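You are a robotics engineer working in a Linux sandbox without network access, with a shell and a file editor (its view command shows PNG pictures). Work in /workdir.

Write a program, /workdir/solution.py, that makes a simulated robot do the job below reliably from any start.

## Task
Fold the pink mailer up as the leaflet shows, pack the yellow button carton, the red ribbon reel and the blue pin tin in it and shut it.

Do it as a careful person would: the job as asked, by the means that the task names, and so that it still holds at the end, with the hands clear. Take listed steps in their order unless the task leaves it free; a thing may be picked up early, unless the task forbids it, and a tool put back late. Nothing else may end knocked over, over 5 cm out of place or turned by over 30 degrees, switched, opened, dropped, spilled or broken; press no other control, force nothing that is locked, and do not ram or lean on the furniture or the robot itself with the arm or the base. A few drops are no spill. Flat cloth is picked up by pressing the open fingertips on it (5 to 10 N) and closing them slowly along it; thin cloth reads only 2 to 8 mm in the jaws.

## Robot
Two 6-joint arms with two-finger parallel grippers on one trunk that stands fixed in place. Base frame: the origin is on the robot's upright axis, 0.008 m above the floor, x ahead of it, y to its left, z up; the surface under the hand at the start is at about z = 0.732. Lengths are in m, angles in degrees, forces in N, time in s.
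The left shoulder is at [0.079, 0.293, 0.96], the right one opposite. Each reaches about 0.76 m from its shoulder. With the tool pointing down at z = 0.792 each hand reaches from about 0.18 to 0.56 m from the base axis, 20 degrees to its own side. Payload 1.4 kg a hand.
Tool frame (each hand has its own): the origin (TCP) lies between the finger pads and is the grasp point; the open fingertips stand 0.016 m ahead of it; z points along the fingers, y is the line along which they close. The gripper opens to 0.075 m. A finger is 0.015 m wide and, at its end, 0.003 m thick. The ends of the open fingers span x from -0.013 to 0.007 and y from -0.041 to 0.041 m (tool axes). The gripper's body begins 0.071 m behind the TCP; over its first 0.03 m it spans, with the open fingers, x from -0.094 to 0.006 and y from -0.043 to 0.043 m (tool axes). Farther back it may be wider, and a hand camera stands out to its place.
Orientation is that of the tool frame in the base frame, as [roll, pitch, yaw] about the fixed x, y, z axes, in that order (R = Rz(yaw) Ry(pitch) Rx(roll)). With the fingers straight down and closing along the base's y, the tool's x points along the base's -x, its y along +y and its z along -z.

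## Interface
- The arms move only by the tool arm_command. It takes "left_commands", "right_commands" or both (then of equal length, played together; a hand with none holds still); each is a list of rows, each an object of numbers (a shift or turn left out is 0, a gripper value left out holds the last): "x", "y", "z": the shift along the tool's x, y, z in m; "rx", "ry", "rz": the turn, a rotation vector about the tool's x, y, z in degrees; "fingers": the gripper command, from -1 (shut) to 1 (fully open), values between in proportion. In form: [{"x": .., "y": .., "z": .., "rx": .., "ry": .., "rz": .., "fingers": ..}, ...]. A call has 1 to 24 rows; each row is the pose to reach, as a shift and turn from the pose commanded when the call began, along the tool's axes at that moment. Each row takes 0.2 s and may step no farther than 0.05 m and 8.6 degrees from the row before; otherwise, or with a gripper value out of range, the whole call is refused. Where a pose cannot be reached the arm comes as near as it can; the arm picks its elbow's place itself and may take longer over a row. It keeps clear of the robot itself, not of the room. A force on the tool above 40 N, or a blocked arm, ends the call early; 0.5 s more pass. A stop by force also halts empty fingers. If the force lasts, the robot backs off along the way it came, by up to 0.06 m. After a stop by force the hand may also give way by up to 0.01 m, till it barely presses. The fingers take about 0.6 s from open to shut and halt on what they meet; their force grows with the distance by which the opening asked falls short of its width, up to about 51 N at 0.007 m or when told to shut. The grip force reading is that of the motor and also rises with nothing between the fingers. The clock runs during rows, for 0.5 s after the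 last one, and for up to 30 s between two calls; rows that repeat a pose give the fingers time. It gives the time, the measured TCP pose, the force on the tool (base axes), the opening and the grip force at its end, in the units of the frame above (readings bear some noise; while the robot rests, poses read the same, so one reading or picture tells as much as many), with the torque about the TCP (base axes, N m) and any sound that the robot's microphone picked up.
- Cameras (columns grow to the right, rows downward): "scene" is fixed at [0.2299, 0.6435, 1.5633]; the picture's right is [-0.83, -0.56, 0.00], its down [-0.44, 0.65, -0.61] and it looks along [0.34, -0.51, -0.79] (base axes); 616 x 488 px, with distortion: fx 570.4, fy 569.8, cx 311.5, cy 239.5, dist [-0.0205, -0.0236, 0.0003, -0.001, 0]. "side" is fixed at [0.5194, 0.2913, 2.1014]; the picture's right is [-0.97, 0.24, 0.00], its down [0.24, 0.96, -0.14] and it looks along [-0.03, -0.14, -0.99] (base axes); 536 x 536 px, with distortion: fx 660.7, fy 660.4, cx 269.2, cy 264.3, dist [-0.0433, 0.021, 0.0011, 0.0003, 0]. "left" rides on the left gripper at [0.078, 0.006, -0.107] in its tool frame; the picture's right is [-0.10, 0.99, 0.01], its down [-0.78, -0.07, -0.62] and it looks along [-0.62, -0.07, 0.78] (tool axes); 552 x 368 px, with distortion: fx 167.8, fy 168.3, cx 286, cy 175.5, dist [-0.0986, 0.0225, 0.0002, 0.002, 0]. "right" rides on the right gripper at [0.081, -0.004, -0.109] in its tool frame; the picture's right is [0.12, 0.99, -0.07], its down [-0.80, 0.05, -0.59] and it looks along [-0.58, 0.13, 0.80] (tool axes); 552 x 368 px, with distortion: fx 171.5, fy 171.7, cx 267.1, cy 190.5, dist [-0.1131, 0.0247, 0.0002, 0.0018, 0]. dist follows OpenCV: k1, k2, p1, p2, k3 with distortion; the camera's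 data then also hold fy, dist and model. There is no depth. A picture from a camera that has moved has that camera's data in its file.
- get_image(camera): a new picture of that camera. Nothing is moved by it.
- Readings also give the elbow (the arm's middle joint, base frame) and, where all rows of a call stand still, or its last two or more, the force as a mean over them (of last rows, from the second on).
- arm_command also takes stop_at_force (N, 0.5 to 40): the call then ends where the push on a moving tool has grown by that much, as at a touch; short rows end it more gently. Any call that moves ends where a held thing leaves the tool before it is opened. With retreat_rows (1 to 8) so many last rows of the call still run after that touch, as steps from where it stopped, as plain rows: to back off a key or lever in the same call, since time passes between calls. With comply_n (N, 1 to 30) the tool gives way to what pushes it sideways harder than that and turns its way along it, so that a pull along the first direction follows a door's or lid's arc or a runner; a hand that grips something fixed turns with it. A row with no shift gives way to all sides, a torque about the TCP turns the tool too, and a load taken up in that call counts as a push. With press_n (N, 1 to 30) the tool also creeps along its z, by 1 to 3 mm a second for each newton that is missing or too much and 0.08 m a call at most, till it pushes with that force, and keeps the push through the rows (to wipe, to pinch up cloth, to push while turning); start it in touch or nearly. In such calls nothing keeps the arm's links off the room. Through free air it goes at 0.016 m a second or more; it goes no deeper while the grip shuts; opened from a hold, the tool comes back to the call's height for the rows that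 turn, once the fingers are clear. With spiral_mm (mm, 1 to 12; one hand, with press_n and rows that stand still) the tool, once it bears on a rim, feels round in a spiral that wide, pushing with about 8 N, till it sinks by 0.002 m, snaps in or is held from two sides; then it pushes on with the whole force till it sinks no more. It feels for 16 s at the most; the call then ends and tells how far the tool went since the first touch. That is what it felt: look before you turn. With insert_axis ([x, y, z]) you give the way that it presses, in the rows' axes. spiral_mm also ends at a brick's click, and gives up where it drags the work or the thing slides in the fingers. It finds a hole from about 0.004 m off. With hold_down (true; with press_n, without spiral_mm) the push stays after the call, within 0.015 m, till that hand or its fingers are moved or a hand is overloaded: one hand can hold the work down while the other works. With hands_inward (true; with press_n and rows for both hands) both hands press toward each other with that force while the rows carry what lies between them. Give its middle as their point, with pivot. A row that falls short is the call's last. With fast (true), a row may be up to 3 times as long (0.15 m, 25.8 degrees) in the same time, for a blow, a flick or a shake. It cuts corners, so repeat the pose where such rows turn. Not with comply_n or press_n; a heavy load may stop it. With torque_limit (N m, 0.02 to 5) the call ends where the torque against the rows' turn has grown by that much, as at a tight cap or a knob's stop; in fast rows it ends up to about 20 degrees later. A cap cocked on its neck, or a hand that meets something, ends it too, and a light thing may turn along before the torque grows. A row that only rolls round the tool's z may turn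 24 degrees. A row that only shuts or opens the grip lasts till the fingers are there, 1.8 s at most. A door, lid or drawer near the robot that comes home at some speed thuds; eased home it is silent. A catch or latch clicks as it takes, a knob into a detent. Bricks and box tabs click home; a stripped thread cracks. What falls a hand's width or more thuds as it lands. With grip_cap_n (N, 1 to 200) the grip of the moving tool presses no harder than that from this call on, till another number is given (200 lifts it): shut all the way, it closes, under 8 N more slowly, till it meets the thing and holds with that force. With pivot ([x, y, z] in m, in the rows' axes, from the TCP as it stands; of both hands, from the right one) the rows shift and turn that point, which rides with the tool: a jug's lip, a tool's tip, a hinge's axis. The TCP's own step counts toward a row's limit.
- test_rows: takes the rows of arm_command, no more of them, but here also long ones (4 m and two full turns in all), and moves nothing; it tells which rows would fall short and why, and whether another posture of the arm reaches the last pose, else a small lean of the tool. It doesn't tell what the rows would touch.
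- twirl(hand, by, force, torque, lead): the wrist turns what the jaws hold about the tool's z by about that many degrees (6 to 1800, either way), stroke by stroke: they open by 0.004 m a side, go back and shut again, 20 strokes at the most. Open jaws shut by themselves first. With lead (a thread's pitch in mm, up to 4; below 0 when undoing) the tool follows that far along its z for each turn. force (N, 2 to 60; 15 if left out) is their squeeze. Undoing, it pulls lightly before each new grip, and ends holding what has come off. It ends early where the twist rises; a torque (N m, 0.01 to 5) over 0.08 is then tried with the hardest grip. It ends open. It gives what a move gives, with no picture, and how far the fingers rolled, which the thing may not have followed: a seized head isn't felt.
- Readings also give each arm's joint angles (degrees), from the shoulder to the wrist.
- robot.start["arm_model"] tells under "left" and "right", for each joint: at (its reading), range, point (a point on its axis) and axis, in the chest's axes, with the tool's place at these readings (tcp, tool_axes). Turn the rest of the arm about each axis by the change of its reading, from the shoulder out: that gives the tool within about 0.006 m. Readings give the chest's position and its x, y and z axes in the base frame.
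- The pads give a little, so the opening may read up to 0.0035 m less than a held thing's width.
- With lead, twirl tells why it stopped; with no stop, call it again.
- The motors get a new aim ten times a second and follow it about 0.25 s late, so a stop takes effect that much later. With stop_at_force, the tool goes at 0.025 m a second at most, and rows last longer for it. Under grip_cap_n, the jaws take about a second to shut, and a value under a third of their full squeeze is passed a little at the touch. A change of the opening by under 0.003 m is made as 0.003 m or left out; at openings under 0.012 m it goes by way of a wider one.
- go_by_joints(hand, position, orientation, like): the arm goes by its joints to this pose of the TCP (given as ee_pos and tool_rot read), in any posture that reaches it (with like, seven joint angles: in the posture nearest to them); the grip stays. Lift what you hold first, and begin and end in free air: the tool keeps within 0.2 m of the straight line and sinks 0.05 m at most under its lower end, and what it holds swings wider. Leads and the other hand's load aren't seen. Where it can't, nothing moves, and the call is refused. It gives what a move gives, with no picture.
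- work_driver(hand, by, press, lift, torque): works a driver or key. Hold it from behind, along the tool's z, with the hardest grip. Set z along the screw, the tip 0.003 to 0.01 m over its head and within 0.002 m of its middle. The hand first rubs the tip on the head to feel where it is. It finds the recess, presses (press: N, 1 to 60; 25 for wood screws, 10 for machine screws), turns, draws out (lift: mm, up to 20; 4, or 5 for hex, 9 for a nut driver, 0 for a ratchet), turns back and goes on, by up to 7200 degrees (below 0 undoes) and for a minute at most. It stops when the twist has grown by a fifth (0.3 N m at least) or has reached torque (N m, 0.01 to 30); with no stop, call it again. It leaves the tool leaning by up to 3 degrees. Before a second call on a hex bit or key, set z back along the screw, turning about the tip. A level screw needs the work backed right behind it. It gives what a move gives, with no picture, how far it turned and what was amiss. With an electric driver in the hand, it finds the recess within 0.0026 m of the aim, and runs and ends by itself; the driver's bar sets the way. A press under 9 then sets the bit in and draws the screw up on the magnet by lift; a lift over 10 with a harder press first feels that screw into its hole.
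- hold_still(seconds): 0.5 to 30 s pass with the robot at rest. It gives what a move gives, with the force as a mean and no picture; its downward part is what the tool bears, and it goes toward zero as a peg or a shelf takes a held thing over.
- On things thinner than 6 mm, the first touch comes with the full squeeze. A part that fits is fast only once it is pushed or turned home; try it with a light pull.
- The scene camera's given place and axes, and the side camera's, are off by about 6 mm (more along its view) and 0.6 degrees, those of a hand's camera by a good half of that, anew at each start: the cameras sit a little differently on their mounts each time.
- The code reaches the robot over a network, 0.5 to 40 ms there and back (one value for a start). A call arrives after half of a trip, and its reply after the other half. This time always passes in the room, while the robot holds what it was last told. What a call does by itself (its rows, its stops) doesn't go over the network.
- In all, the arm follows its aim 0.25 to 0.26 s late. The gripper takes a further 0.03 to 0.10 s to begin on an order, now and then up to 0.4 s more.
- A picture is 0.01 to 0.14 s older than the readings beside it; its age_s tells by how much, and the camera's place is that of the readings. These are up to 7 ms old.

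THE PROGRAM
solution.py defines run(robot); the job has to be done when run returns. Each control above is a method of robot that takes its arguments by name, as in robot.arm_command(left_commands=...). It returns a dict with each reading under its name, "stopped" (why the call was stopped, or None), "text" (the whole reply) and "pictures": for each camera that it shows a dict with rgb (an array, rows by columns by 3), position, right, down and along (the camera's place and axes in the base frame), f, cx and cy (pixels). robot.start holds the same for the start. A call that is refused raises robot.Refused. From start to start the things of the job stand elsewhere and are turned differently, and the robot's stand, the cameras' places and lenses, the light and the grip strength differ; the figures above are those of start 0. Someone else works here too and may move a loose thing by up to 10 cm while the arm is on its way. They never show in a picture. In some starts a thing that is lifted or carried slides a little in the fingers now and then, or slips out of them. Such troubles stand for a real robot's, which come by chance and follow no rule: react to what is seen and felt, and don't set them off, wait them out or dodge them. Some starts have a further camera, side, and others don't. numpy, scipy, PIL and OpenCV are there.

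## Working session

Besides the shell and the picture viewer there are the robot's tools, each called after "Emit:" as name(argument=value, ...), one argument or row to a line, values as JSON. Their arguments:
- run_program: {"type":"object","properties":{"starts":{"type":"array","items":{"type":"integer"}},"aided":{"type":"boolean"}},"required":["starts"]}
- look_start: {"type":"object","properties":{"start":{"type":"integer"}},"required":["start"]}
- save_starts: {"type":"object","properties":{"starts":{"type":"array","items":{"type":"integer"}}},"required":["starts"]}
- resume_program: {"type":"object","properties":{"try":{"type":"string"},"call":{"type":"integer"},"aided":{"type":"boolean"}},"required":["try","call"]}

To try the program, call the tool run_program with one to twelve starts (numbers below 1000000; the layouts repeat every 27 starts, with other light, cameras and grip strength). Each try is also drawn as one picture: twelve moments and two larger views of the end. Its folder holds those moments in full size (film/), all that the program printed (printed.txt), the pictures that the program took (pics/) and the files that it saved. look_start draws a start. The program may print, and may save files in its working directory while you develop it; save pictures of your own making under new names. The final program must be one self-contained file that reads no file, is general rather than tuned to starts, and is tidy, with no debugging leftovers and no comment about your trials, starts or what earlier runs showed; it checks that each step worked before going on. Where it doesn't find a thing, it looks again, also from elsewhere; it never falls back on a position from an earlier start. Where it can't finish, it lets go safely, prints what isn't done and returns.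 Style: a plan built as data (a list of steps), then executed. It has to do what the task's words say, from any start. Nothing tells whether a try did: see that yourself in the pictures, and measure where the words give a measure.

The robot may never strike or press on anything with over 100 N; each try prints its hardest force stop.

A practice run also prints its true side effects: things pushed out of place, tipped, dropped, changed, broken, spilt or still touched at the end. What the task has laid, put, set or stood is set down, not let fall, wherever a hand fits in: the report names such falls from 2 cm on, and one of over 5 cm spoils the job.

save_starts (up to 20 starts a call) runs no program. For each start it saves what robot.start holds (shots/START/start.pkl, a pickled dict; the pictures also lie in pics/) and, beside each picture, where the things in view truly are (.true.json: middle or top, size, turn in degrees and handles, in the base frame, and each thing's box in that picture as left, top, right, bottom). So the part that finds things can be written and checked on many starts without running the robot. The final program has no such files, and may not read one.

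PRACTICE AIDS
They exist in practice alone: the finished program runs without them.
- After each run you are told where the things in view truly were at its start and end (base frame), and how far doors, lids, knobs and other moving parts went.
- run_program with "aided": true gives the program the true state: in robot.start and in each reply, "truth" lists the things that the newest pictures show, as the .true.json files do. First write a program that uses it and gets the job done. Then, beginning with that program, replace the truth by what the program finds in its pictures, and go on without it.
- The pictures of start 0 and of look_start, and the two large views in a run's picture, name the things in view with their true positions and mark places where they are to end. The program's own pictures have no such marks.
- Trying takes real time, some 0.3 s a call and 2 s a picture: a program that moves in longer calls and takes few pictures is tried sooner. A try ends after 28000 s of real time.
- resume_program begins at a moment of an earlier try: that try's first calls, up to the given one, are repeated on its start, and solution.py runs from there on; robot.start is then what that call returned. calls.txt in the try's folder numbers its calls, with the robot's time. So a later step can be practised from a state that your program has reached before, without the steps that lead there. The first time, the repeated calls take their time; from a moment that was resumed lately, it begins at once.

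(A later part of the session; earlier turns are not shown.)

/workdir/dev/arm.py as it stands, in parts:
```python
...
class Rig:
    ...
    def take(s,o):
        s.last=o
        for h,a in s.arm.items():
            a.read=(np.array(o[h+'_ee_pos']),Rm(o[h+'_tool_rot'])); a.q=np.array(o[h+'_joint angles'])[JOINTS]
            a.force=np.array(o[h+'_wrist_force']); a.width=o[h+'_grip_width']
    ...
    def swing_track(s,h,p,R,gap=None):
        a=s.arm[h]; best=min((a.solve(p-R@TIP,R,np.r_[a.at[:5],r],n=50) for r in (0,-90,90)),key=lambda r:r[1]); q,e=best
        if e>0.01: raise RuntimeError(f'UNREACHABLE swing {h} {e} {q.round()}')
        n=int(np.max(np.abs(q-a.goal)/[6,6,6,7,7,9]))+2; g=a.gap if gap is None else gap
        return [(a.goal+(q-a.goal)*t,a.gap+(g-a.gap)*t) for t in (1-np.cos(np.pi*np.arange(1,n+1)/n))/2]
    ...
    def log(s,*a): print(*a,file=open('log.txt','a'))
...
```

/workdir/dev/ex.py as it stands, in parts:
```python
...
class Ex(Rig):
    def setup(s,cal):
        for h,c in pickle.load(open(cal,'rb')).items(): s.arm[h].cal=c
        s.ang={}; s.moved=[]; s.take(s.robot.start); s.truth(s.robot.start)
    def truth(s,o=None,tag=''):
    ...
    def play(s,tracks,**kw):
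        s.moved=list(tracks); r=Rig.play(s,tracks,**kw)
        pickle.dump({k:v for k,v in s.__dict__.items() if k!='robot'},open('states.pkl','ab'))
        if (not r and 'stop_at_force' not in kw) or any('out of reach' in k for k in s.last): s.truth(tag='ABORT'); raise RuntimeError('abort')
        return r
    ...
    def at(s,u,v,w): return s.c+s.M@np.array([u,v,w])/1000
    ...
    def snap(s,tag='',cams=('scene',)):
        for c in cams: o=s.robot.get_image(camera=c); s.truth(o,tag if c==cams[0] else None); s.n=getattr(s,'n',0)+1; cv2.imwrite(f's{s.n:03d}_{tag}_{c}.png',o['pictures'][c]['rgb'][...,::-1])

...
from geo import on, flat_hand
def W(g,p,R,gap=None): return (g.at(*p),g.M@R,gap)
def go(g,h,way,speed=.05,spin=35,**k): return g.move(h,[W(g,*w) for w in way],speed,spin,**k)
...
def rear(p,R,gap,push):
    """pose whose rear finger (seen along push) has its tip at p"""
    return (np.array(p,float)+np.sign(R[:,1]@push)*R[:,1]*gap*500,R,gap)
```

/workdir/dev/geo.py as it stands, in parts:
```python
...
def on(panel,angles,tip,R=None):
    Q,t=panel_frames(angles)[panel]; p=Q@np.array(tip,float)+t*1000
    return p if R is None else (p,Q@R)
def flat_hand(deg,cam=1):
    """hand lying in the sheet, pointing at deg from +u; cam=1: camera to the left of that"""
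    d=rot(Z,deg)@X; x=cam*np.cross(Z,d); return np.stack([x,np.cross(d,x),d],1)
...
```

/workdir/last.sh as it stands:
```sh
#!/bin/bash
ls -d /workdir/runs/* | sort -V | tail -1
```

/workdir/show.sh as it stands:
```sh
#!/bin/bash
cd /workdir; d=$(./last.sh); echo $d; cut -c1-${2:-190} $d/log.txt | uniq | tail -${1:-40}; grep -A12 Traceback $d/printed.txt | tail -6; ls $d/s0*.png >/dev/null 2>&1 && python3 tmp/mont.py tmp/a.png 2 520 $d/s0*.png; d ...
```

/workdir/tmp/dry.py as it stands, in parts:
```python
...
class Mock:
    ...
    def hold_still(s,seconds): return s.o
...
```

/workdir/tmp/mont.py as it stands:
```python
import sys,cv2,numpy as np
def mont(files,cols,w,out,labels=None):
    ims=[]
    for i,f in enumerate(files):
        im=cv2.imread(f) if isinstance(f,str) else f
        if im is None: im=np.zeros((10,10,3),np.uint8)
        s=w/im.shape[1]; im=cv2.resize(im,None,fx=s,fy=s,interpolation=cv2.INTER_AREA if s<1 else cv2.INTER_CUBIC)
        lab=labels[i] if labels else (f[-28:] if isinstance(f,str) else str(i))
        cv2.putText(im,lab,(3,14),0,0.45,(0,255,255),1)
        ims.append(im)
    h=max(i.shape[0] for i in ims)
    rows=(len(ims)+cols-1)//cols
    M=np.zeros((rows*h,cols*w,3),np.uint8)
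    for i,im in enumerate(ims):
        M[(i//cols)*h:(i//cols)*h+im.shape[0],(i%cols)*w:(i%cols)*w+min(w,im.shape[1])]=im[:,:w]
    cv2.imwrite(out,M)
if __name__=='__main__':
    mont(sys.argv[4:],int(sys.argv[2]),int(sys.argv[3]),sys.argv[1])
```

```bash
cd /workdir && python3 - <<'EOF'
s=open('/workdir/dev/ex.py').read()
s=s.replace("def W(g,p,R,gap=None): return (g.at(*p),g.M@R,gap)","def fix(g): g.truth(tag=None); g.c0=g.c.copy(); g.M0=g.M.copy()\ndef W(g,p,R,gap=None): return (g.c0+g.M0@np.array(p)/1000,g.M0@R,gap)\ndef sw2(g,**k): return g.play({h:g.swing_track(h,*W(g,*w)) for h,w in k.items()})\ndef wait(g,t): g.take(g.robot.hold_still(seconds=t))")
open('/workdir/dev/ex.py','w').write(s)
EOF
cat > solution.py <<'EOF'
import sys; sys.path[:0]=['/workdir/dev']
from ex import *
ori=geo.ori
def run(robot):
    g=Ex(robot); g.setup('/workdir/tmp/cal7.pkl'); fix(g)
    P=lambda v,w,lean=25,gap=.03:rear((92,-v,w),ori(0,0,lean),gap,Y)
    L=ori(-90,0,-10)
    sw2(g,right=P(155,50),left=((10,175,40),L,.075))
    go(g,'left',[((10,175,10),L),((10,175,-15),L)]); g.truth(tag='hold')
    for k in range(3):
        go(g,'right',[P(152,12),P(150,-6),P(124,-6)])
        go(g,'right',[P(124,6),P(122,14),P(119,22),P(115,30),P(110,36),P(104,42),P(100,47)],.025); g.truth(tag='47')
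        go(g,'right',[P(130,45,30,.05),P(152,22,40,.05),P(150,6,45,.05)],.08); g.truth(tag='out')
        if g.ang.get('bearR',0)>15: break
    else: return
    def G(th,lam,eps,gap=0,v=108): return (*on('bearR',dict(back=th,bearR=eps),(103,-v,0),flat_hand(180-lam)),gap)
    go(g,'right',[P(130,7,45,.05),P(113,7,45,.04),G(0,80,45,.005),G(0,80,45,0)],.03,grip_cap_n=25); g.truth(tag='pinch'); g.log(g.arm['right'].width)
    if g.arm['right'].width<.001: return
    for a in((20,75,42),(45,68,32),(70,62,15),(90,62,2),(115,62,0)):
        go(g,'right',[G(*a)],spin=25); g.truth(tag=str(a))
        if abs(g.yaw-11)>15: return
    g.snap('a',('scene','left'))
    for th,eps,gap in((130,-10,.01),(142,-17,.014),(152,-22,.017)):
        p,_=on('back',dict(back=th),(105,-106,-2),np.eye(3)); R=G(th,62,eps)[1]
        go(g,'right',[rear(p,R,gap,-Z)],spin=25); g.truth(tag=str(th))
    g.snap('b',('scene','left'))
EOF
```

```text
(no output)
```

Emit:
run_program(
  starts=[7],
  aided=true,
)

```text
start 7: the program crashed; ended at 20 s after 8 calls; force stops 0; side effects: notions mailer left inner is still touched; picture: runs/028_start7/film.png
truly, at the start (base frame, m): pink mailer middle [0.348, 0.094, 0.741], turned -79.0 degrees; yellow button carton middle [0.457, -0.227, 0.757], turned 136.0 degrees; pink mailer inside top [0.352, 0.095, 0.742], turned -79.0 degrees; red ribbon reel middle [0.307, -0.225, 0.758], turned 7.0 degrees; blue pin tin middle [0.376, -0.238, 0.756], turned 52.0 degrees; pink mailer front wall middle [0.259, 0.077, 0.741], turned to 0.0 degrees (shut 90.0, open 0.0); pink mailer right front ear middle [0.283, -0.037, 0.741], turned to -0.0 degrees (shut 90.0, open 0.0); notions board middle [0.373, -0.232, 0.744], turned -87.0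 degrees; pink mailer right outer wall middle [0.372, -0.028, 0.741], turned to -0.0 degrees (shut 90.0, open 0.0); pink mailer right wall top middle [0.379, -0.063, 0.741], turned to 0.0 degrees (shut 90.0, open 0.0); pink mailer right inner wall middle [0.385, -0.096, 0.741], turned to 0.0 degrees (shut 90.0, open 0.0); pink mailer left front ear middle [0.237, 0.191, 0.741], turned to -0.0 degrees (shut 90.0, open 0.0); pink mailer back wall middle [0.437, 0.112, 0.741], turned to -0.0 degrees (shut 90.0, open 0.0); pink mailer left outer wall middle [0.323, 0.217, 0.741], turned to -0.0 degrees (shut 90.0, open 0.0); pink mailer right back ear middle [0.458, -0.002, 0.741], turned to 0.0 degrees (shut 90.0, open 0.0); pink mailer left wall top middle [0.316, 0.251, 0.741], turned to 0.0 degrees (shut 90.0, open 0.0)
truly, at the end (base frame, m): pink mailer middle [0.348, 0.094, 0.741], turned -79.0 degrees; yellow button carton middle [0.457, -0.227, 0.757], turned 136.0 degrees; pink mailer inside top [0.352, 0.095, 0.743], turned -79.0 degrees; red ribbon reel middle [0.307, -0.225, 0.758], turned 7.0 degrees; blue pin tin middle [0.376, -0.238, 0.756], turned 52.0 degrees; pink mailer left inner wall middle [0.31, 0.285, 0.741], turned to 0.4 degrees (shut 90.0, open 0.0); pink mailer left wall top middle [0.316, 0.251, 0.741], turned to -0.4 degrees (shut 90.0, open 0.0); pink mailer right back ear middle [0.457, 0.001, 0.753], turned to 26.8 degrees (shut 90.0, open 0.0); pink mailer left outer wall middle [0.323, 0.217, 0.741], turned to -0.0 degrees (shut 90.0, open 0.0); pink mailer right wall top middle [0.379, -0.062, 0.741], turned to -0.0 degrees (shut 90.0, open 0.0); pink mailer right outer wall middle [0.372, -0.028, 0.741], turned to 0.1 degrees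 (shut 90.0, open 0.0); pink mailer left back ear middle [0.412, 0.226, 0.741], turned to 0.3 degrees (shut 90.0, open 0.0); pink mailer right inner wall middle [0.386, -0.096, 0.741], turned to -0.0 degrees (shut 90.0, open 0.0); pink mailer right lid wing middle [0.545, 0.026, 0.741], turned to -0.0 degrees (shut 90.0, open 0.0); pink mailer left front ear middle [0.238, 0.191, 0.741], turned to 0.3 degrees (shut 90.0, open 0.0); pink mailer back wall middle [0.437, 0.112, 0.741], turned to -0.0 degrees (shut 90.0, open 0.0)
truly, parts that move: pink mailer front wall turns from 90 (shut) to 0 (open) degrees: 0 at the start, 0 to 0 on the way, 0 at the end; pink mailer right front ear turns from 90 (shut) to 0 (open) degrees: -0 at the start, -0 to -0 on the way, -0 at the end; pink mailer right outer wall turns from 90 (shut) to 0 (open) degrees: -0 at the start, -0 to 0.1 on the way, 0.1 at the end; pink mailer right wall top turns from 90 (shut) to 0 (open) degrees: 0 at the start, -0.1 to 0 on the way, -0 at the end; pink mailer right inner wall turns from 90 (shut) to 0 (open) degrees: 0 at the start, -0.1 to 0 on the way, -0 at the end; pink mailer left front ear turns from 90 (shut) to 0 (open) degrees: -0 at the start, -0 to 0.3 on the way, 0.3 at the end; pink mailer back wall turns from 90 (shut) to 0 (open) degrees: -0 at the start, -0.1 to -0 on the way, -0 at the end; pink mailer left outer wall turns from 90 (shut) to 0 (open) degrees: -0 at the start, -0 to 0.4 on the way, -0 at the end
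Traceback (most recent call last):
  File "solution.py", line 17, in run
    go(g,'right',[P(130,7,45,.05),P(113,7,45,.04),G(0,80,45,.005),G(0,80,45,0)],.03,grip_cap_n=25); g.truth(tag='pinch'); g.log(g.arm['right'].width)
    ~~^^^^^^^^^^^^^^^^^^^^^^^^^^^^^^^^^^^^^^^^^^^^^^^^^^^^^^^^^^^^^^^^^^^^^^^^^^^^^^^^^^^^^^^^^^^^
  File "/workdir/dev/ex.py", line 57, in go
    def go(g,h,way,speed=.05,spin=35,**k): return g.move(h,[W(g,*w) for w in way],speed,spin,**k)
                                                  ~~~~~~^^^^^^^^^^^^^^^^^^^^^^^^^^^^^^^^^^^^^^^^^
  File "/workdir/dev/arm.py", line 101, in move
    def move(s,h,way,speed=0.1,spin=35,**kw): return s.play({h:s.track(h,way,speed,spin)},**kw)
                                                               ~~~~~~~^^^^^^^^^^^^^^^^^^
  File "/workdir/dev/arm.py", line 97, in track
    if e>0.01: raise RuntimeError(f'UNREACHABLE {h} {e} {q.round()}')
               ^^^^^^^^^^^^^^^^^^^^^^^^^^^^^^^^^^^^^^^^^^^^^^^^^^^^^^
RuntimeError: UNREACHABLE right 0.013798767593034101 [21. 85. 27. 70. 41.  6.]
```

```bash
cd /workdir && ./show.sh
```

```text
/workdir/runs/028_start7
 @0.0 c 348,94,741 11,0  |
hold @5.3 c 348,94,741 11,0  | l 12,175,1 e2,0,16 F0,2,25
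47 @11.2 c 348,94,741 11,0 bearR=2 | r 93,-92,47 e1,-6,-6 F-4,-2,-0
out @12.7 c 348,94,741 11,0 bearR=2 | r 90,-137,20 e-2,-5,-4 F0,0,1
47 @18.4 c 348,94,744 11,1 bearR=60 | r 94,-97,49 e2,-11,-1 F-6,-3,-0
out @19.9 c 348,94,741 11,0 bearR=27 | r 89,-135,19 e-3,-3,-4 F1,1,2
    ~~^^^^^^^^^^^^^^^^^^^^^^^^^^^^^^^^^^^^^^^^^^^^^^^^^^^^^^^^^^^^^^^^^^^^^^^^^^^^^^^^^^^^^^^^^^^^
  File "/workdir/dev/ex.py", line 57, in go
    def go(g,h,way,speed=.05,spin=35,**k): return g.move(h,[W(g,*w) for w in way],speed,spin,**k)
                                                  ~~~~~~^^^^^^^^^^^^^^^^^^^^^^^^^^^^^^^^^^^^^^^^^
  File "/workdir/dev/arm.py", line 101, in move
    def move(s,h,way,speed=0.1,spin=35,**kw): return s.play({h:s.track(h,way,speed,spin)},**kw)
11:02
```

View /workdir/tmp/a.png

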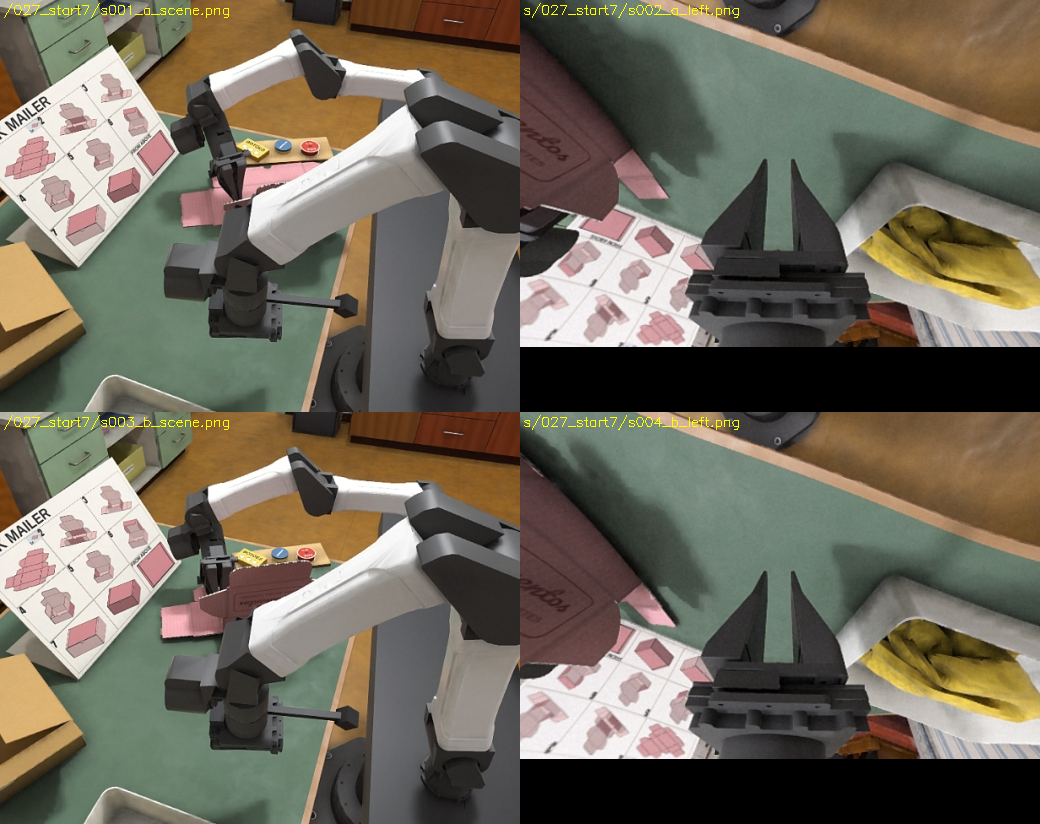

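```bash
cd /workdir && ls && ls dev tmp runs && cat solution.py && cat dev/ex.py
```

```text
dev
last.sh
pics
runs
shots
show.sh
solution.py
start0
tmp
dev:
__pycache__
arm.py
ex.py
geo.py
kin.py
model.py

runs:
003_start0
004_start0
005_start11
005_start7
006_start7
007_start7
008_start7
009_start7
010_start7
011_start7
012_start7
013_start7
014_start7
015_start7
016_start7
017_start7
018_start7
019_start7
020_start7
021_start7
022_start7
023_start7
024_start7
025_start2
025_start21
025_start7
026_start7
027_start7
028_start7

tmp:
a.png
b.png
cal.pkl
cal7.pkl
calfit.py
calfit2.py
calfit3.py
dry.py
flatfit.py
fric.py
lib.py
mont.py
offcal.py
ortho1.png
ortho5.png
ortho7.png
ortho8.png
import sys; sys.path[:0]=['/workdir/dev']
from ex import *
ori=geo.ori
def run(robot):
    g=Ex(robot); g.setup('/workdir/tmp/cal7.pkl'); fix(g)
    P=lambda v,w,lean=25,gap=.03:rear((92,-v,w),ori(0,0,lean),gap,Y)
    L=ori(-90,0,-10)
    sw2(g,right=P(155,50),left=((10,175,40),L,.075))
    go(g,'left',[((10,175,10),L),((10,175,-15),L)]); g.truth(tag='hold')
    for k in range(3):
        go(g,'right',[P(152,12),P(150,-6),P(124,-6)])
        go(g,'right',[P(124,6),P(122,14),P(119,22),P(115,30),P(110,36),P(104,42),P(100,47)],.025); g.truth(tag='47')
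        go(g,'right',[P(130,45,30,.05),P(152,22,40,.05),P(150,6,45,.05)],.08); g.truth(tag='out')
        if g.ang.get('bearR',0)>15: break
    else: return
    def G(th,lam,eps,gap=0,v=108): return (*on('bearR',dict(back=th,bearR=eps),(103,-v,0),flat_hand(180-lam)),gap)
    go(g,'right',[P(130,7,45,.05),P(113,7,45,.04),G(0,80,45,.005),G(0,80,45,0)],.03,grip_cap_n=25); g.truth(tag='pinch'); g.log(g.arm['right'].width)
    if g.arm['right'].width<.001: return
    for a in((20,75,42),(45,68,32),(70,62,15),(90,62,2),(115,62,0)):
        go(g,'right',[G(*a)],spin=25); g.truth(tag=str(a))
        if abs(g.yaw-11)>15: return
    g.snap('a',('scene','left'))
    for th,eps,gap in((130,-10,.01),(142,-17,.014),(152,-22,.017)):
        p,_=on('back',dict(back=th),(105,-106,-2),np.eye(3)); R=G(th,62,eps)[1]
        go(g,'right',[rear(p,R,gap,-Z)],spin=25); g.truth(tag=str(th))
    g.snap('b',('scene','left'))
import pickle, glob, os
from arm import *
np.set_printoptions(precision=1,suppress=True,linewidth=220)
SHORT={'front wall':'front','back wall':'back','lid':'lid','tuck flap':'tuck'}
for w,c in(('left','L'),('right','R')):
    SHORT.update({f'{w} front ear':'fear'+c,f'{w} back ear':'bear'+c,f'{w} outer wall':'outer'+c,f'{w} wall top':'top'+c,f'{w} inner wall':'inner'+c,f'{w} lid wing':'wing'+c})
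DOWN=Rm([180,0,180])
class Ex(Rig):
    def setup(s,cal):
        for h,c in pickle.load(open(cal,'rb')).items(): s.arm[h].cal=c
        s.ang={}; s.moved=[]; s.take(s.robot.start); s.truth(s.robot.start)
    def truth(s,o=None,tag=''):
        o=o or s.last; seen={}
        for t in o.get('truth',[]):
            n=t['name'].replace('pink mailer ','')
            if n=='pink mailer': s.c=np.array(t['centre']); s.yaw=t['yaw']+90; s.tilt=t['tilt']; s.M=rot(Z,s.yaw)
            elif 'now' in t: seen[SHORT.get(n,n)]=t['now']
        s.ang.update(seen)
        f=lambda v:','.join(f'{x:.0f}' for x in v)
        if tag is not None: s.log(tag,f"@{s.last['clock']} c",f(s.c*1000),f([s.yaw,s.tilt]),' '.join(f'{k}={v:.0f}' for k,v in sorted(seen.items()) if abs(v)>1),'|',*[f"{h[0]} {f(s.loc(a.tip()[0]))} e{f(s.loc(a.tip()[0])-s.loc(a.aim()[0]))} F{f(a.force@s.M)}" for h,a in s.arm.items() if h in s.moved])
    def play(s,tracks,**kw):
        s.moved=list(tracks); r=Rig.play(s,tracks,**kw)
        pickle.dump({k:v for k,v in s.__dict__.items() if k!='robot'},open('states.pkl','ab'))
        if (not r and 'stop_at_force' not in kw) or any('out of reach' in k for k in s.last): s.truth(tag='ABORT'); raise RuntimeError('abort')
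        return r
    def loc(s,p): return (p-s.c)@s.M*1000
    def at(s,u,v,w): return s.c+s.M@np.array([u,v,w])/1000
    def ori(s,yaw=0,pu=0,pv=0):
        """yaw of the hand, then fingers leaning to point towards +u and +v"""
        return s.M@rot(X,pv)@rot(Y,-pu)@rot(Z,yaw)@DOWN
    def snap(s,tag='',cams=('scene',)):
        for c in cams: o=s.robot.get_image(camera=c); s.truth(o,tag if c==cams[0] else None); s.n=getattr(s,'n',0)+1; cv2.imwrite(f's{s.n:03d}_{tag}_{c}.png',o['pictures'][c]['rgb'][...,::-1])

def resume(robot,run):
    f=open(glob.glob(f'/workdir/runs/{run}*/states.pkl')[0],'rb'); S=[]
    while True:
        try: S.append(pickle.load(f))
        except EOFError: break
    g=Ex.__new__(Ex); g.__dict__=min(S,key=lambda d:abs(d['last']['clock']-robot.start['clock'])); g.robot=robot
    g.log('resumed',g.last['clock'],robot.start['clock']); g.take(robot.start); g.truth(); return g

def both(g,way,speed=0.05,hands=('left','right'),swing=False):
    """way: list of (u,v,w,yaw,pu,lean,gap) for the left hand, mirrored for the right; the point is the outer finger's tip"""
    tr={}
    for h in hands:
        s=1 if h=='left' else -1; W=[]
        for u,v,w,yaw,pu,lean,gap in way:
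            R=g.ori(s*yaw,pu,-s*lean); W.append((g.at(u,s*v,w)-s*R[:,1]*gap/2,R,gap))
        tr[h]=g.swing_track(h,*W[0]) if swing else g.track(h,W,speed)
    return g.play(tr)
import geo
from geo import on, flat_hand
def fix(g): g.truth(tag=None); g.c0=g.c.copy(); g.M0=g.M.copy()
def W(g,p,R,gap=None): return (g.c0+g.M0@np.array(p)/1000,g.M0@R,gap)
def sw2(g,**k): return g.play({h:g.swing_track(h,*W(g,*w)) for h,w in k.items()})
def wait(g,t): g.take(g.robot.hold_still(seconds=t))
def go(g,h,way,speed=.05,spin=35,**k): return g.move(h,[W(g,*w) for w in way],speed,spin,**k)
def sw(g,h,*w): return g.swing(h,*W(g,*w))
def rear(p,R,gap,push):
    """pose whose rear finger (seen along push) has its tip at p"""
    return (np.array(p,float)+np.sign(R[:,1]@push)*R[:,1]*gap*500,R,gap)
```

```bash
cd /workdir && cat dev/arm.py dev/kin.py
```

```text
import numpy as np, cv2
from scipy.spatial.transform import Rotation as Rot
from kin import rot, Rm, rpy
from model import *
X,Y,Z=np.eye(3)
JOINTS=[0,1,3,4,5,6]
TIP=np.array([0,0,0.016])
FRICTION=np.array([.48,.48,.5,1.05,1.05,.78]); LOADED=np.array([0,.135,.13,.22,.1,0]); DROOP=np.array([0,.033,.027,.06,.2,0]); MASS=np.array([1.3,.9,.46,.36,.6])
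LAG=np.array([0,0,0,0.8,0.6,0.6])
def rv(w): 
    n=np.linalg.norm(w); return rot(w,n) if n>1e-9 else np.eye(3)
def turn(R): return Rot.from_matrix(R).as_rotvec(degrees=True)
# offsets 0:6, play 6:12, shift 12:15, tilt 15:18, links 18:23, lateral 23:25, warp 25:34, sag 34:37, mount 37:43
PRIOR=np.r_[[0]*6,-.2,-.06,-.05,-.08,-.16,-.05,0,0,0,0,-.7,0,[0]*5,0,0,[0]*9,0,0,0,[0]*6].astype(float)
SPREAD=np.r_[1,1,1,3,3,3,[.05]*6,10,10,10,.5,.5,1,6,2,2,2,2,2,2,[1]*9,.1,.1,.3,3,3,4,.4,.4,.4].astype(float)
class Arm:
    def __init__(s,start,side):
        m=start['arm_model'][side]; s.side=side
        C=np.array(start['chest axes']).T; c=np.array(start['chest position'])
        s.at=np.array(m['at'])[JOINTS]; s.rng=np.array(m['range'])[JOINTS]
        s.pt=np.array(m['point'])[JOINTS]@C.T+c; s.ax=np.array(m['axis'])[JOINTS]@C.T
        s.ax/=np.linalg.norm(s.ax,axis=1)[:,None]
        s.K=np.array([np.cross(np.eye(3),a) for a in s.ax]); s.K2=s.K@s.K
        s.tcp=C@m['tcp']+c; s.R0=Rm(start[side+'_tool_rot'])
        s.cal=PRIOR.copy(); s.cal[15:18]=0
        s.sent=(np.array(start[side+'_ee_pos']),s.R0); s.goal=s.at.copy(); s.push=np.zeros(6); s.bias=np.zeros(6); s.q=s.at.copy(); s.gap=0.075
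    def chain(s,q):
        t=np.radians(q-s.at)[:,None,None]; Q=np.eye(3)+np.sin(t)*s.K+(1-np.cos(t))*s.K2
        R=np.eye(3);t=np.zeros(3);pts=np.empty((6,3));axs=np.empty((6,3))
        for i in range(6):
            pts[i]=R@s.pt[i]+t; axs[i]=R@s.ax[i]; R=R@Q[i]; t=pts[i]-R@s.pt[i]
        return R@s.tcp+t,R@s.R0,pts,axs
    def true(s,q,drive=0,cal=None):
        c=s.cal if cal is None else cal
        p,R,pts,axs=s.chain(q+c[:6]+c[6:12]*drive)
        d=np.diff(pts,axis=0); d/=np.linalg.norm(d,axis=1)[:,None]
        p=p+1e-3*(c[18:23]@d+c[23:25]@axs[[1,4]]+10*(p-[.38,.1,.82])@c[25:34].reshape(3,3))
        T=rv(c[15:18]); mid=np.array([.38,.1,.82])
        return T@(p-mid)+mid+1e-3*c[12:15],T@R,pts,axs
    def solve(s,p,R,q=None,fk=None,n=30):
        q=np.array(s.goal if q is None else q,float); fk=fk or s.true
        for _ in range(n):
            pp,RR,pts,axs=fk(q)
            e=np.r_[p-pp,0.2*np.radians(turn(R@RR.T))]
            if e@e<1e-8: break
            J=np.r_[np.cross(axs,pp-pts).T,0.2*axs.T]
            d=np.degrees(np.linalg.solve(J.T@J+1e-4*np.eye(6),J.T@e)); d*=min(1,25/np.abs(d).max())
            q=np.clip(q+d,s.rng[:,0]+2,s.rng[:,1]-2)
        return q,np.linalg.norm(e)
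    def lead(s,q,push):
        p,R,pts,axs=s.chain(q); com=np.r_[(pts[1:5]+pts[2:6])/2,[pts[5]+.04*R[:,2]]]
        t=np.array([9.81*MASS[max(j-1,0):]@np.cross(Z,com[max(j-1,0):]-pts[j])@axs[j] for j in range(6)])
        return push*(FRICTION+LOADED*abs(t)-s.cal[6:12])-DROOP*t
    def tip(s):
        p,R=s.true(s.q,s.push)[:2]; return p+R@TIP,R
    def aim(s):
        p,R=s.true(s.goal)[:2]; return p+R@TIP,R
class Rig:
    def __init__(s,robot):
        s.robot=robot; s.arm={h:Arm(robot.start,h) for h in('left','right')}; s.last=robot.start
    def take(s,o):
        s.last=o
        for h,a in s.arm.items():
            a.read=(np.array(o[h+'_ee_pos']),Rm(o[h+'_tool_rot'])); a.q=np.array(o[h+'_joint angles'])[JOINTS]
            a.force=np.array(o[h+'_wrist_force']); a.width=o[h+'_grip_width']
    def play(s,tracks,**kw):
        """tracks: hand -> list of (joint angles, gap)"""
        n=max(map(len,tracks.values()))
        for k in range(0,n,24):
            cmds={}
            for h,tr in tracks.items():
                a=s.arm[h]; p0,R0=a.sent; rows=[]
                for i in range(k,min(n,k+24)):
                    q,gap=tr[min(i,len(tr)-1)]; dq=q-a.goal
                    a.push=np.clip(a.push+dq/0.15,-1,1); a.goal=q; a.gap=gap
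                    nxt=tr[i+1][0]-q if i+1<min(len(tr),k+24) else 0*q
                    p,R=a.chain(np.clip(q+a.bias+a.lead(q,a.push)+LAG*nxt,a.rng[:,0]+.2,a.rng[:,1]-.2))[:2]; a.sent=(p,R)
                    rows.append(dict(zip(('x','y','z','rx','ry','rz','fingers'),np.r_[R0.T@(p-p0),turn(R0.T@R),np.clip(gap/0.0375-1,-1,1)].tolist())))
                cmds[h+'_commands']=rows
            o=s.robot.arm_command(**cmds,fast=True,**kw); s.take(o)
            extra={k:v for k,v in o.items() if k not in s.robot.start and 'allow a turn' not in k and 'mean force' not in k and k!='stops so far'}
            if extra: s.log('EXTRA',extra)
            if o['stopped']:
                s.log('STOPPED',o['stopped'])
                for h in tracks:
                    a=s.arm[h]; a.sent=a.read; a.goal=a.q.copy(); a.push*=0; a.bias*=0
                return False
        return True
    def track(s,h,way,speed=0.1,spin=35):
        """way: list of (tip, R, gap)"""
        a=s.arm[h]; p0,R0=a.aim(); g0=a.gap; q=a.goal; tr=[]
        for p,R,g in way:
            R=R0 if R is None else R; g=g0 if g is None else g; w=turn(R@R0.T)
            n=int(max(np.linalg.norm(p-p0)/speed,np.linalg.norm(w)/spin,abs(g-g0)/0.1)/0.2+0.999) or 1
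            for t in np.arange(1,n+1)/n:
                Rt=rv(w*t)@R0; q,e=a.solve(p0+t*(p-p0)-Rt@TIP,Rt,q)
                if e>0.01: raise RuntimeError(f'UNREACHABLE {h} {e} {q.round()}')
                tr.append((q,g0+t*(g-g0)))
            p0,R0,g0=p,R,g
        return tr
    def move(s,h,way,speed=0.1,spin=35,**kw): return s.play({h:s.track(h,way,speed,spin)},**kw)
    def swing_track(s,h,p,R,gap=None):
        a=s.arm[h]; best=min((a.solve(p-R@TIP,R,np.r_[a.at[:5],r],n=50) for r in (0,-90,90)),key=lambda r:r[1]); q,e=best
        if e>0.01: raise RuntimeError(f'UNREACHABLE swing {h} {e} {q.round()}')
        n=int(np.max(np.abs(q-a.goal)/[6,6,6,7,7,9]))+2; g=a.gap if gap is None else gap
        return [(a.goal+(q-a.goal)*t,a.gap+(g-a.gap)*t) for t in (1-np.cos(np.pi*np.arange(1,n+1)/n))/2]
    def swing(s,h,p,R,gap=None): return s.play({h:s.swing_track(h,p,R,gap)})
    def log(s,*a): print(*a,file=open('log.txt','a'))
def calibrate(a,obs):
    """obs: (q, drive, camera R and p in the tool, seen R, seen p, weight)"""
    def res(c):
        r=[(c-PRIOR)/SPREAD]
        for q,drive,Rc,pc,Rs,ps,W in obs:
            p,R=a.true(q,drive,c)[:2]
            r.append(W@np.r_[np.radians(turn(R@rv(c[40:43])@Rc@Rs.T)),p+R@(pc+1e-3*c[37:40])-ps])
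        return np.concatenate(r)
    c=a.cal.copy()
    for _ in range(3):
        r=res(c); J=np.stack([(res(c+1e-3*e)-r)/1e-3 for e in np.eye(len(c))],1); c-=np.linalg.lstsq(J,r,rcond=None)[0]
    a.cal=c; return np.sqrt(np.mean(res(c)**2))
import numpy as np
from scipy.spatial.transform import Rotation as Rot
def Rm(rpy): return Rot.from_euler('xyz',rpy,degrees=True).as_matrix()
def rpy(R): return Rot.from_matrix(R).as_euler('xyz',degrees=True).tolist()
def rot(axis,deg):
    a=np.asarray(axis,float); a=a/np.linalg.norm(a); t=np.radians(deg)
    K=np.array([[0,-a[2],a[1]],[a[2],0,-a[0]],[-a[1],a[0],0]])
    return np.eye(3)+np.sin(t)*K+(1-np.cos(t))*K@K
class Kin:
    def __init__(s,start,side):
        m=start['arm_model'][side]; ix=[0,1,3,4,5,6]
        C=np.array(start['chest axes']).T; c=np.array(start['chest position'])
        s.at=np.array(m['at'])[ix]; s.rng=np.array(m['range'])[ix]
        s.pt=np.array(m['point'])[ix]@C.T+c; s.ax=np.array(m['axis'])[ix]@C.T
        s.tcp=C@m['tcp']+c; s.R=Rm(start[side+'_tool_rot'])
    def fk(s,q,full=False):
        R=np.eye(3);t=np.zeros(3);pts=[];axs=[]
        for i in range(6):
            pts.append(R@s.pt[i]+t);axs.append(R@s.ax[i])
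            Q=rot(s.ax[i],q[i]-s.at[i]); t=t+R@(s.pt[i]-Q@s.pt[i]); R=R@Q
        p=R@s.tcp+t
        if full: return p,R@s.R,np.array(pts),np.array(axs)
        return p,R@s.R
    def ik(s,p,R,q=None,n=40):
        q=np.array(s.at if q is None else q,float)
        for _ in range(n):
            pp,RR,pts,axs=s.fk(q,True)
            e=np.r_[p-pp,0.2*Rot.from_matrix(R@RR.T).as_rotvec()]
            if np.linalg.norm(e)<2e-4: break
            J=np.r_[np.cross(axs,pp-pts).T,0.2*axs.T]
            d=np.degrees(np.linalg.solve(J.T@J+1e-4*np.eye(6),J.T@e)); d*=min(1,25/np.abs(d).max())
            q=np.clip(q+d,s.rng[:,0],s.rng[:,1])
        return q,np.linalg.norm(e)
```

```bash
cd /workdir && cat dev/model.py dev/geo.py show.sh last.sh
```

```text
import numpy as np, cv2
from scipy.spatial.transform import Rotation as Rot
from kin import rot
HALF=0.0015
def mirror(pts): return [(u,-v) for u,v in pts]
def symmetric(pts): return pts+mirror(pts)[::-1]
# name: parent, hinge point, hinge axis, outline in mm (open at the hinge)
def die_cut():
    P={'base':(None,(0,0),(1,0),symmetric([(-59,93.3),(59,93.3)])),
       'front':('base',(-59,0),(0,1),symmetric([(-59,90),(-121.3,90),(-121.3,10.5),(-113.8,7.5),(-110.6,1)])),
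       'back':('base',(59,0),(0,-1),symmetric([(59,90),(122.2,90)])),
       'lid':('back',(122.2,0),(0,-1),symmetric([(122.2,82),(236.8,82)])),
       'tuck':('lid',(236.8,0),(0,-1),symmetric([(236.8,77),(273,76.6),(282.5,73.3),(289.8,66.5),(293.2,57)]))}
    for n,s in(('L',1),('R',-1)):
        f=(lambda p:p) if s>0 else mirror
        P['fear'+n]=('front',(0,90*s),(s,0),f([(-62.5,90),(-62.5,139.5),(-66,143),(-103.6,143),(-117.7,118),(-119.3,90)]))
        P['bear'+n]=('back',(0,90*s),(s,0),f([(62.5,90),(62.5,139.5),(66,143),(104.5,143),(118.5,118),(120.3,90)]))
        P['outer'+n]=('base',(0,93.3*s),(s,0),f([(-60.5,93.3),(-60.5,156.4),(60.5,156.4),(60.5,93.3)]))
        P['top'+n]=('outer'+n,(0,156.4*s),(s,0),f([(-56,156.4),(-56,163),(56,163),(56,156.4)]))
        P['inner'+n]=('top'+n,(0,163*s),(s,0),f([(-56,163),(-53.4,222.7),(53.4,222.7),(56,163)]))
        P['wing'+n]=('lid',(0,82*s),(s,0),f([(125,82),(127,92),(133.5,103.3),(147,118),(172.6,134.6),(211.6,134.6),(229.8,82)]))
    return {k:(p,np.array([*h,0])/1e3,np.array([*a,0.]),np.c_[np.array(o)/1e3,np.zeros(len(o))]) for k,(p,h,a,o) in P.items()}
PANELS=die_cut()
def panel_frames(angles):
    F={}
    for k,(par,h,a,_) in PANELS.items():
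        if par is None: F[k]=(np.eye(3),np.zeros(3)); continue
        R,t=F[par]; Q=rot(a,angles.get(k,0.)); F[k]=(R@Q,t+R@(h-Q@h))
    return F
def inside(poly,pts):
    x,y=pts[...,0,None],pts[...,1,None]; a=poly[:,:2]; b=np.roll(a,-1,0)
    with np.errstate(divide='ignore',invalid='ignore'):
        c=((a[:,1]>y)!=(b[:,1]>y))&(x<(b[:,0]-a[:,0])*(y-a[:,1])/(b[:,1]-a[:,1])+a[:,0])
    return c.sum(-1)%2==1
def edge_samples(step=0.004):
    out=[]
    for k,(_,_,_,o) in PANELS.items():
        for a,b in zip(o,np.roll(o,-1,0)):
            L=np.linalg.norm(b-a)
            if L<0.005: continue
            n=np.cross(b-a,[0,0,1])/L
            if inside(o,(a+b)/2+n*5e-4): n=-n
            m=max(1,int(L/step))
            for t in (np.arange(m)+.5)/m:
                p=a+t*(b-a); free=not any(inside(q[3],p+n*0.001) for q in PANELS.values())
                slit=free and any(inside(q[3],p+n*0.006) for q in PANELS.values())
                tab=k.startswith('inner') and abs(n[1])>.9 and 0.015<abs(p[0])<0.045
                if not tab: out.append((k,p,n,free,slit))
    return [np.array(c) for c in zip(*out)]
def project(cam,P):
    d=np.asarray(P,float)-cam['position']
    z=d@cam['along']; zz=np.maximum(z,1e-3); x=d@cam['right']/zz; y=d@cam['down']/zz
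    k1,k2,p1,p2,k3=cam.get('dist',[0]*5)
    r=np.minimum(x*x+y*y,9); g=1+k1*r+k2*r*r+k3*r**3
    xd=x*g+2*p1*x*y+p2*(r+2*x*x); yd=y*g+p1*(r+2*y*y)+2*p2*x*y
    q=np.stack([cam['f']*xd+cam['cx'],cam.get('fy',cam['f'])*yd+cam['cy']],-1)
    return np.where(((z>0.01)&(r<9))[...,None],q,-1e3)
def moved(cam,R,p):
    c=dict(cam); c['position']=p; c['right'],c['down'],c['along']=R.T; return c
def camR(cam):
    return Rot.from_matrix(np.stack([cam['right'],cam['down'],cam['along']],1)).as_matrix()
def sample(img,q):
    q=np.asarray(q,np.float32); s=q.shape[:-1]; q=q.reshape(-1,s[-1],2)
    return cv2.remap(img,q[...,0],q[...,1],cv2.INTER_LINEAR,borderMode=cv2.BORDER_REPLICATE).reshape(s+img.shape[2:])
import sys,pickle; sys.path[:0]=['/workdir/dev','/workdir/tmp']
from arm import *
DOWN=Rm([180,0,180])
def ori(yaw=0,pu=0,pv=0): return rot(X,pv)@rot(Y,-pu)@rot(Z,yaw)@DOWN
def on(panel,angles,tip,R=None):
    Q,t=panel_frames(angles)[panel]; p=Q@np.array(tip,float)+t*1000
    return p if R is None else (p,Q@R)
def flat_hand(deg,cam=1):
    """hand lying in the sheet, pointing at deg from +u; cam=1: camera to the left of that"""
    d=rot(Z,deg)@X; x=cam*np.cross(Z,d); return np.stack([x,np.cross(d,x),d],1)
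def cloud(gap):
    """mm, from the tip, tool axes"""
    P=[];L=[]
    for s in(-1,1):
        for b in np.linspace(0,87,16):
            for t in np.linspace(0,1,5):
                for y in(0,2.5+(min(b,50)*.3)*(1-.7*t)): P.append((3+b*.04-t*(6+b*.7),s*(gap/2+y),-b)); L.append('f+' if s>0 else 'f-')
    for x in np.linspace(-94,6,9):
        for y in np.linspace(-43,43,8):
            for z in(-87,-102,-117): P.append((x,y,z)); L.append('body')
    for z in np.linspace(-117,-215,9):
        for t in np.arange(12)*np.pi/6: P.append((-44+31*np.cos(t),31*np.sin(t),z)); L.append('motor')
    for x in np.linspace(-10,85,10): P.append((x,0,-138)); L.append('stalk')
    for d in np.r_[np.eye(3),-np.eye(3)]*16: P.append(np.array([88,0,-134])+d); L.append('cam')
    return np.array(P,float),np.array(L)
def clear(p,R,gap,ang,lim=6):
    P,L=cloud(gap); P=P@R.T+p; out={}
    for k,(Q,t) in panel_frames(ang).items():
        q=(P-t*1000)@Q; o=PANELS[k][3][:,:2]*1000; a=o; b=np.roll(o,-1,0)-a
        s=np.clip(((q[:,None,:2]-a)*b).sum(-1)/(b*b).sum(-1),0,1); e=np.linalg.norm(q[:,None,:2]-a-s[...,None]*b,axis=-1).min(1)
        d=np.hypot(np.where(inside(o,q),0,e),q[:,2])-1.5
        for l in set(L[d<lim]): out[f'{l}>{k}']=round(d[L==l].min())
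    for l in('body','motor','cam'):
        z=P[L==l,2].min()
        if z<40: out[l+' z']=round(z)
    return out
_L={}
def layouts():
    if not _L:
        from lib import load
        for s in range(27):
            st,T=load(s); m=T['pink mailer']; _L[s]=(np.array(m['centre']),m['yaw']+90)
        _L['arms']={h:Arm(st,h) for h in('left','right')}
    return _L
def ik(h,c,yaw,p,R,q=None):
    a=layouts()['arms'][h]; M=rot(Z,yaw); R=M@R; p=c+M@p/1000
    if q is not None: return a.solve(p-R@TIP,R,q)
    return min((a.solve(p-R@TIP,R,np.r_[a.at[:5],r],n=50) for r in(0,-90,90)),key=lambda r:r[1])
def reach(h,poses,yaws=(0,15),xs=(.32,.36,.40,.44,.47),ys=(.04,.12,.2,.26)):
    for y in ys:
        row=[]
        for yaw in yaws:
            for x in xs:
                q=None; worst=(0,0,''); low=1
                for i,(p,R) in enumerate(poses):
                    q,e=ik(h,np.array([x,y,.74]),yaw,p,R,q); a=layouts()['arms'][h]
                    lim=''.join(str(j+1) for j in range(6) if min(q[j]-a.rng[j,0],a.rng[j,1]-q[j])<2.1)
                    worst=max(worst,(e,i,lim)); low=min(low,a.chain(q)[2][3:5,0].min())
                row.append('%9s'%(('ok' if low>.18 else 'x%.2f'%low) if worst[0]<.002 else '%d@%d:%s'%(worst[0]*1000,*worst[1:])))
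            row.append('|')
        print('y',y,*row)
#!/bin/bash
cd /workdir; d=$(./last.sh); echo $d; cut -c1-${2:-190} $d/log.txt | uniq | tail -${1:-40}; grep -A12 Traceback $d/printed.txt | tail -6; ls $d/s0*.png >/dev/null 2>&1 && python3 tmp/mont.py tmp/a.png 2 520 $d/s0*.png; date +%H:%M
#!/bin/bash
ls -d /workdir/runs/* | sort -V | tail -1
```

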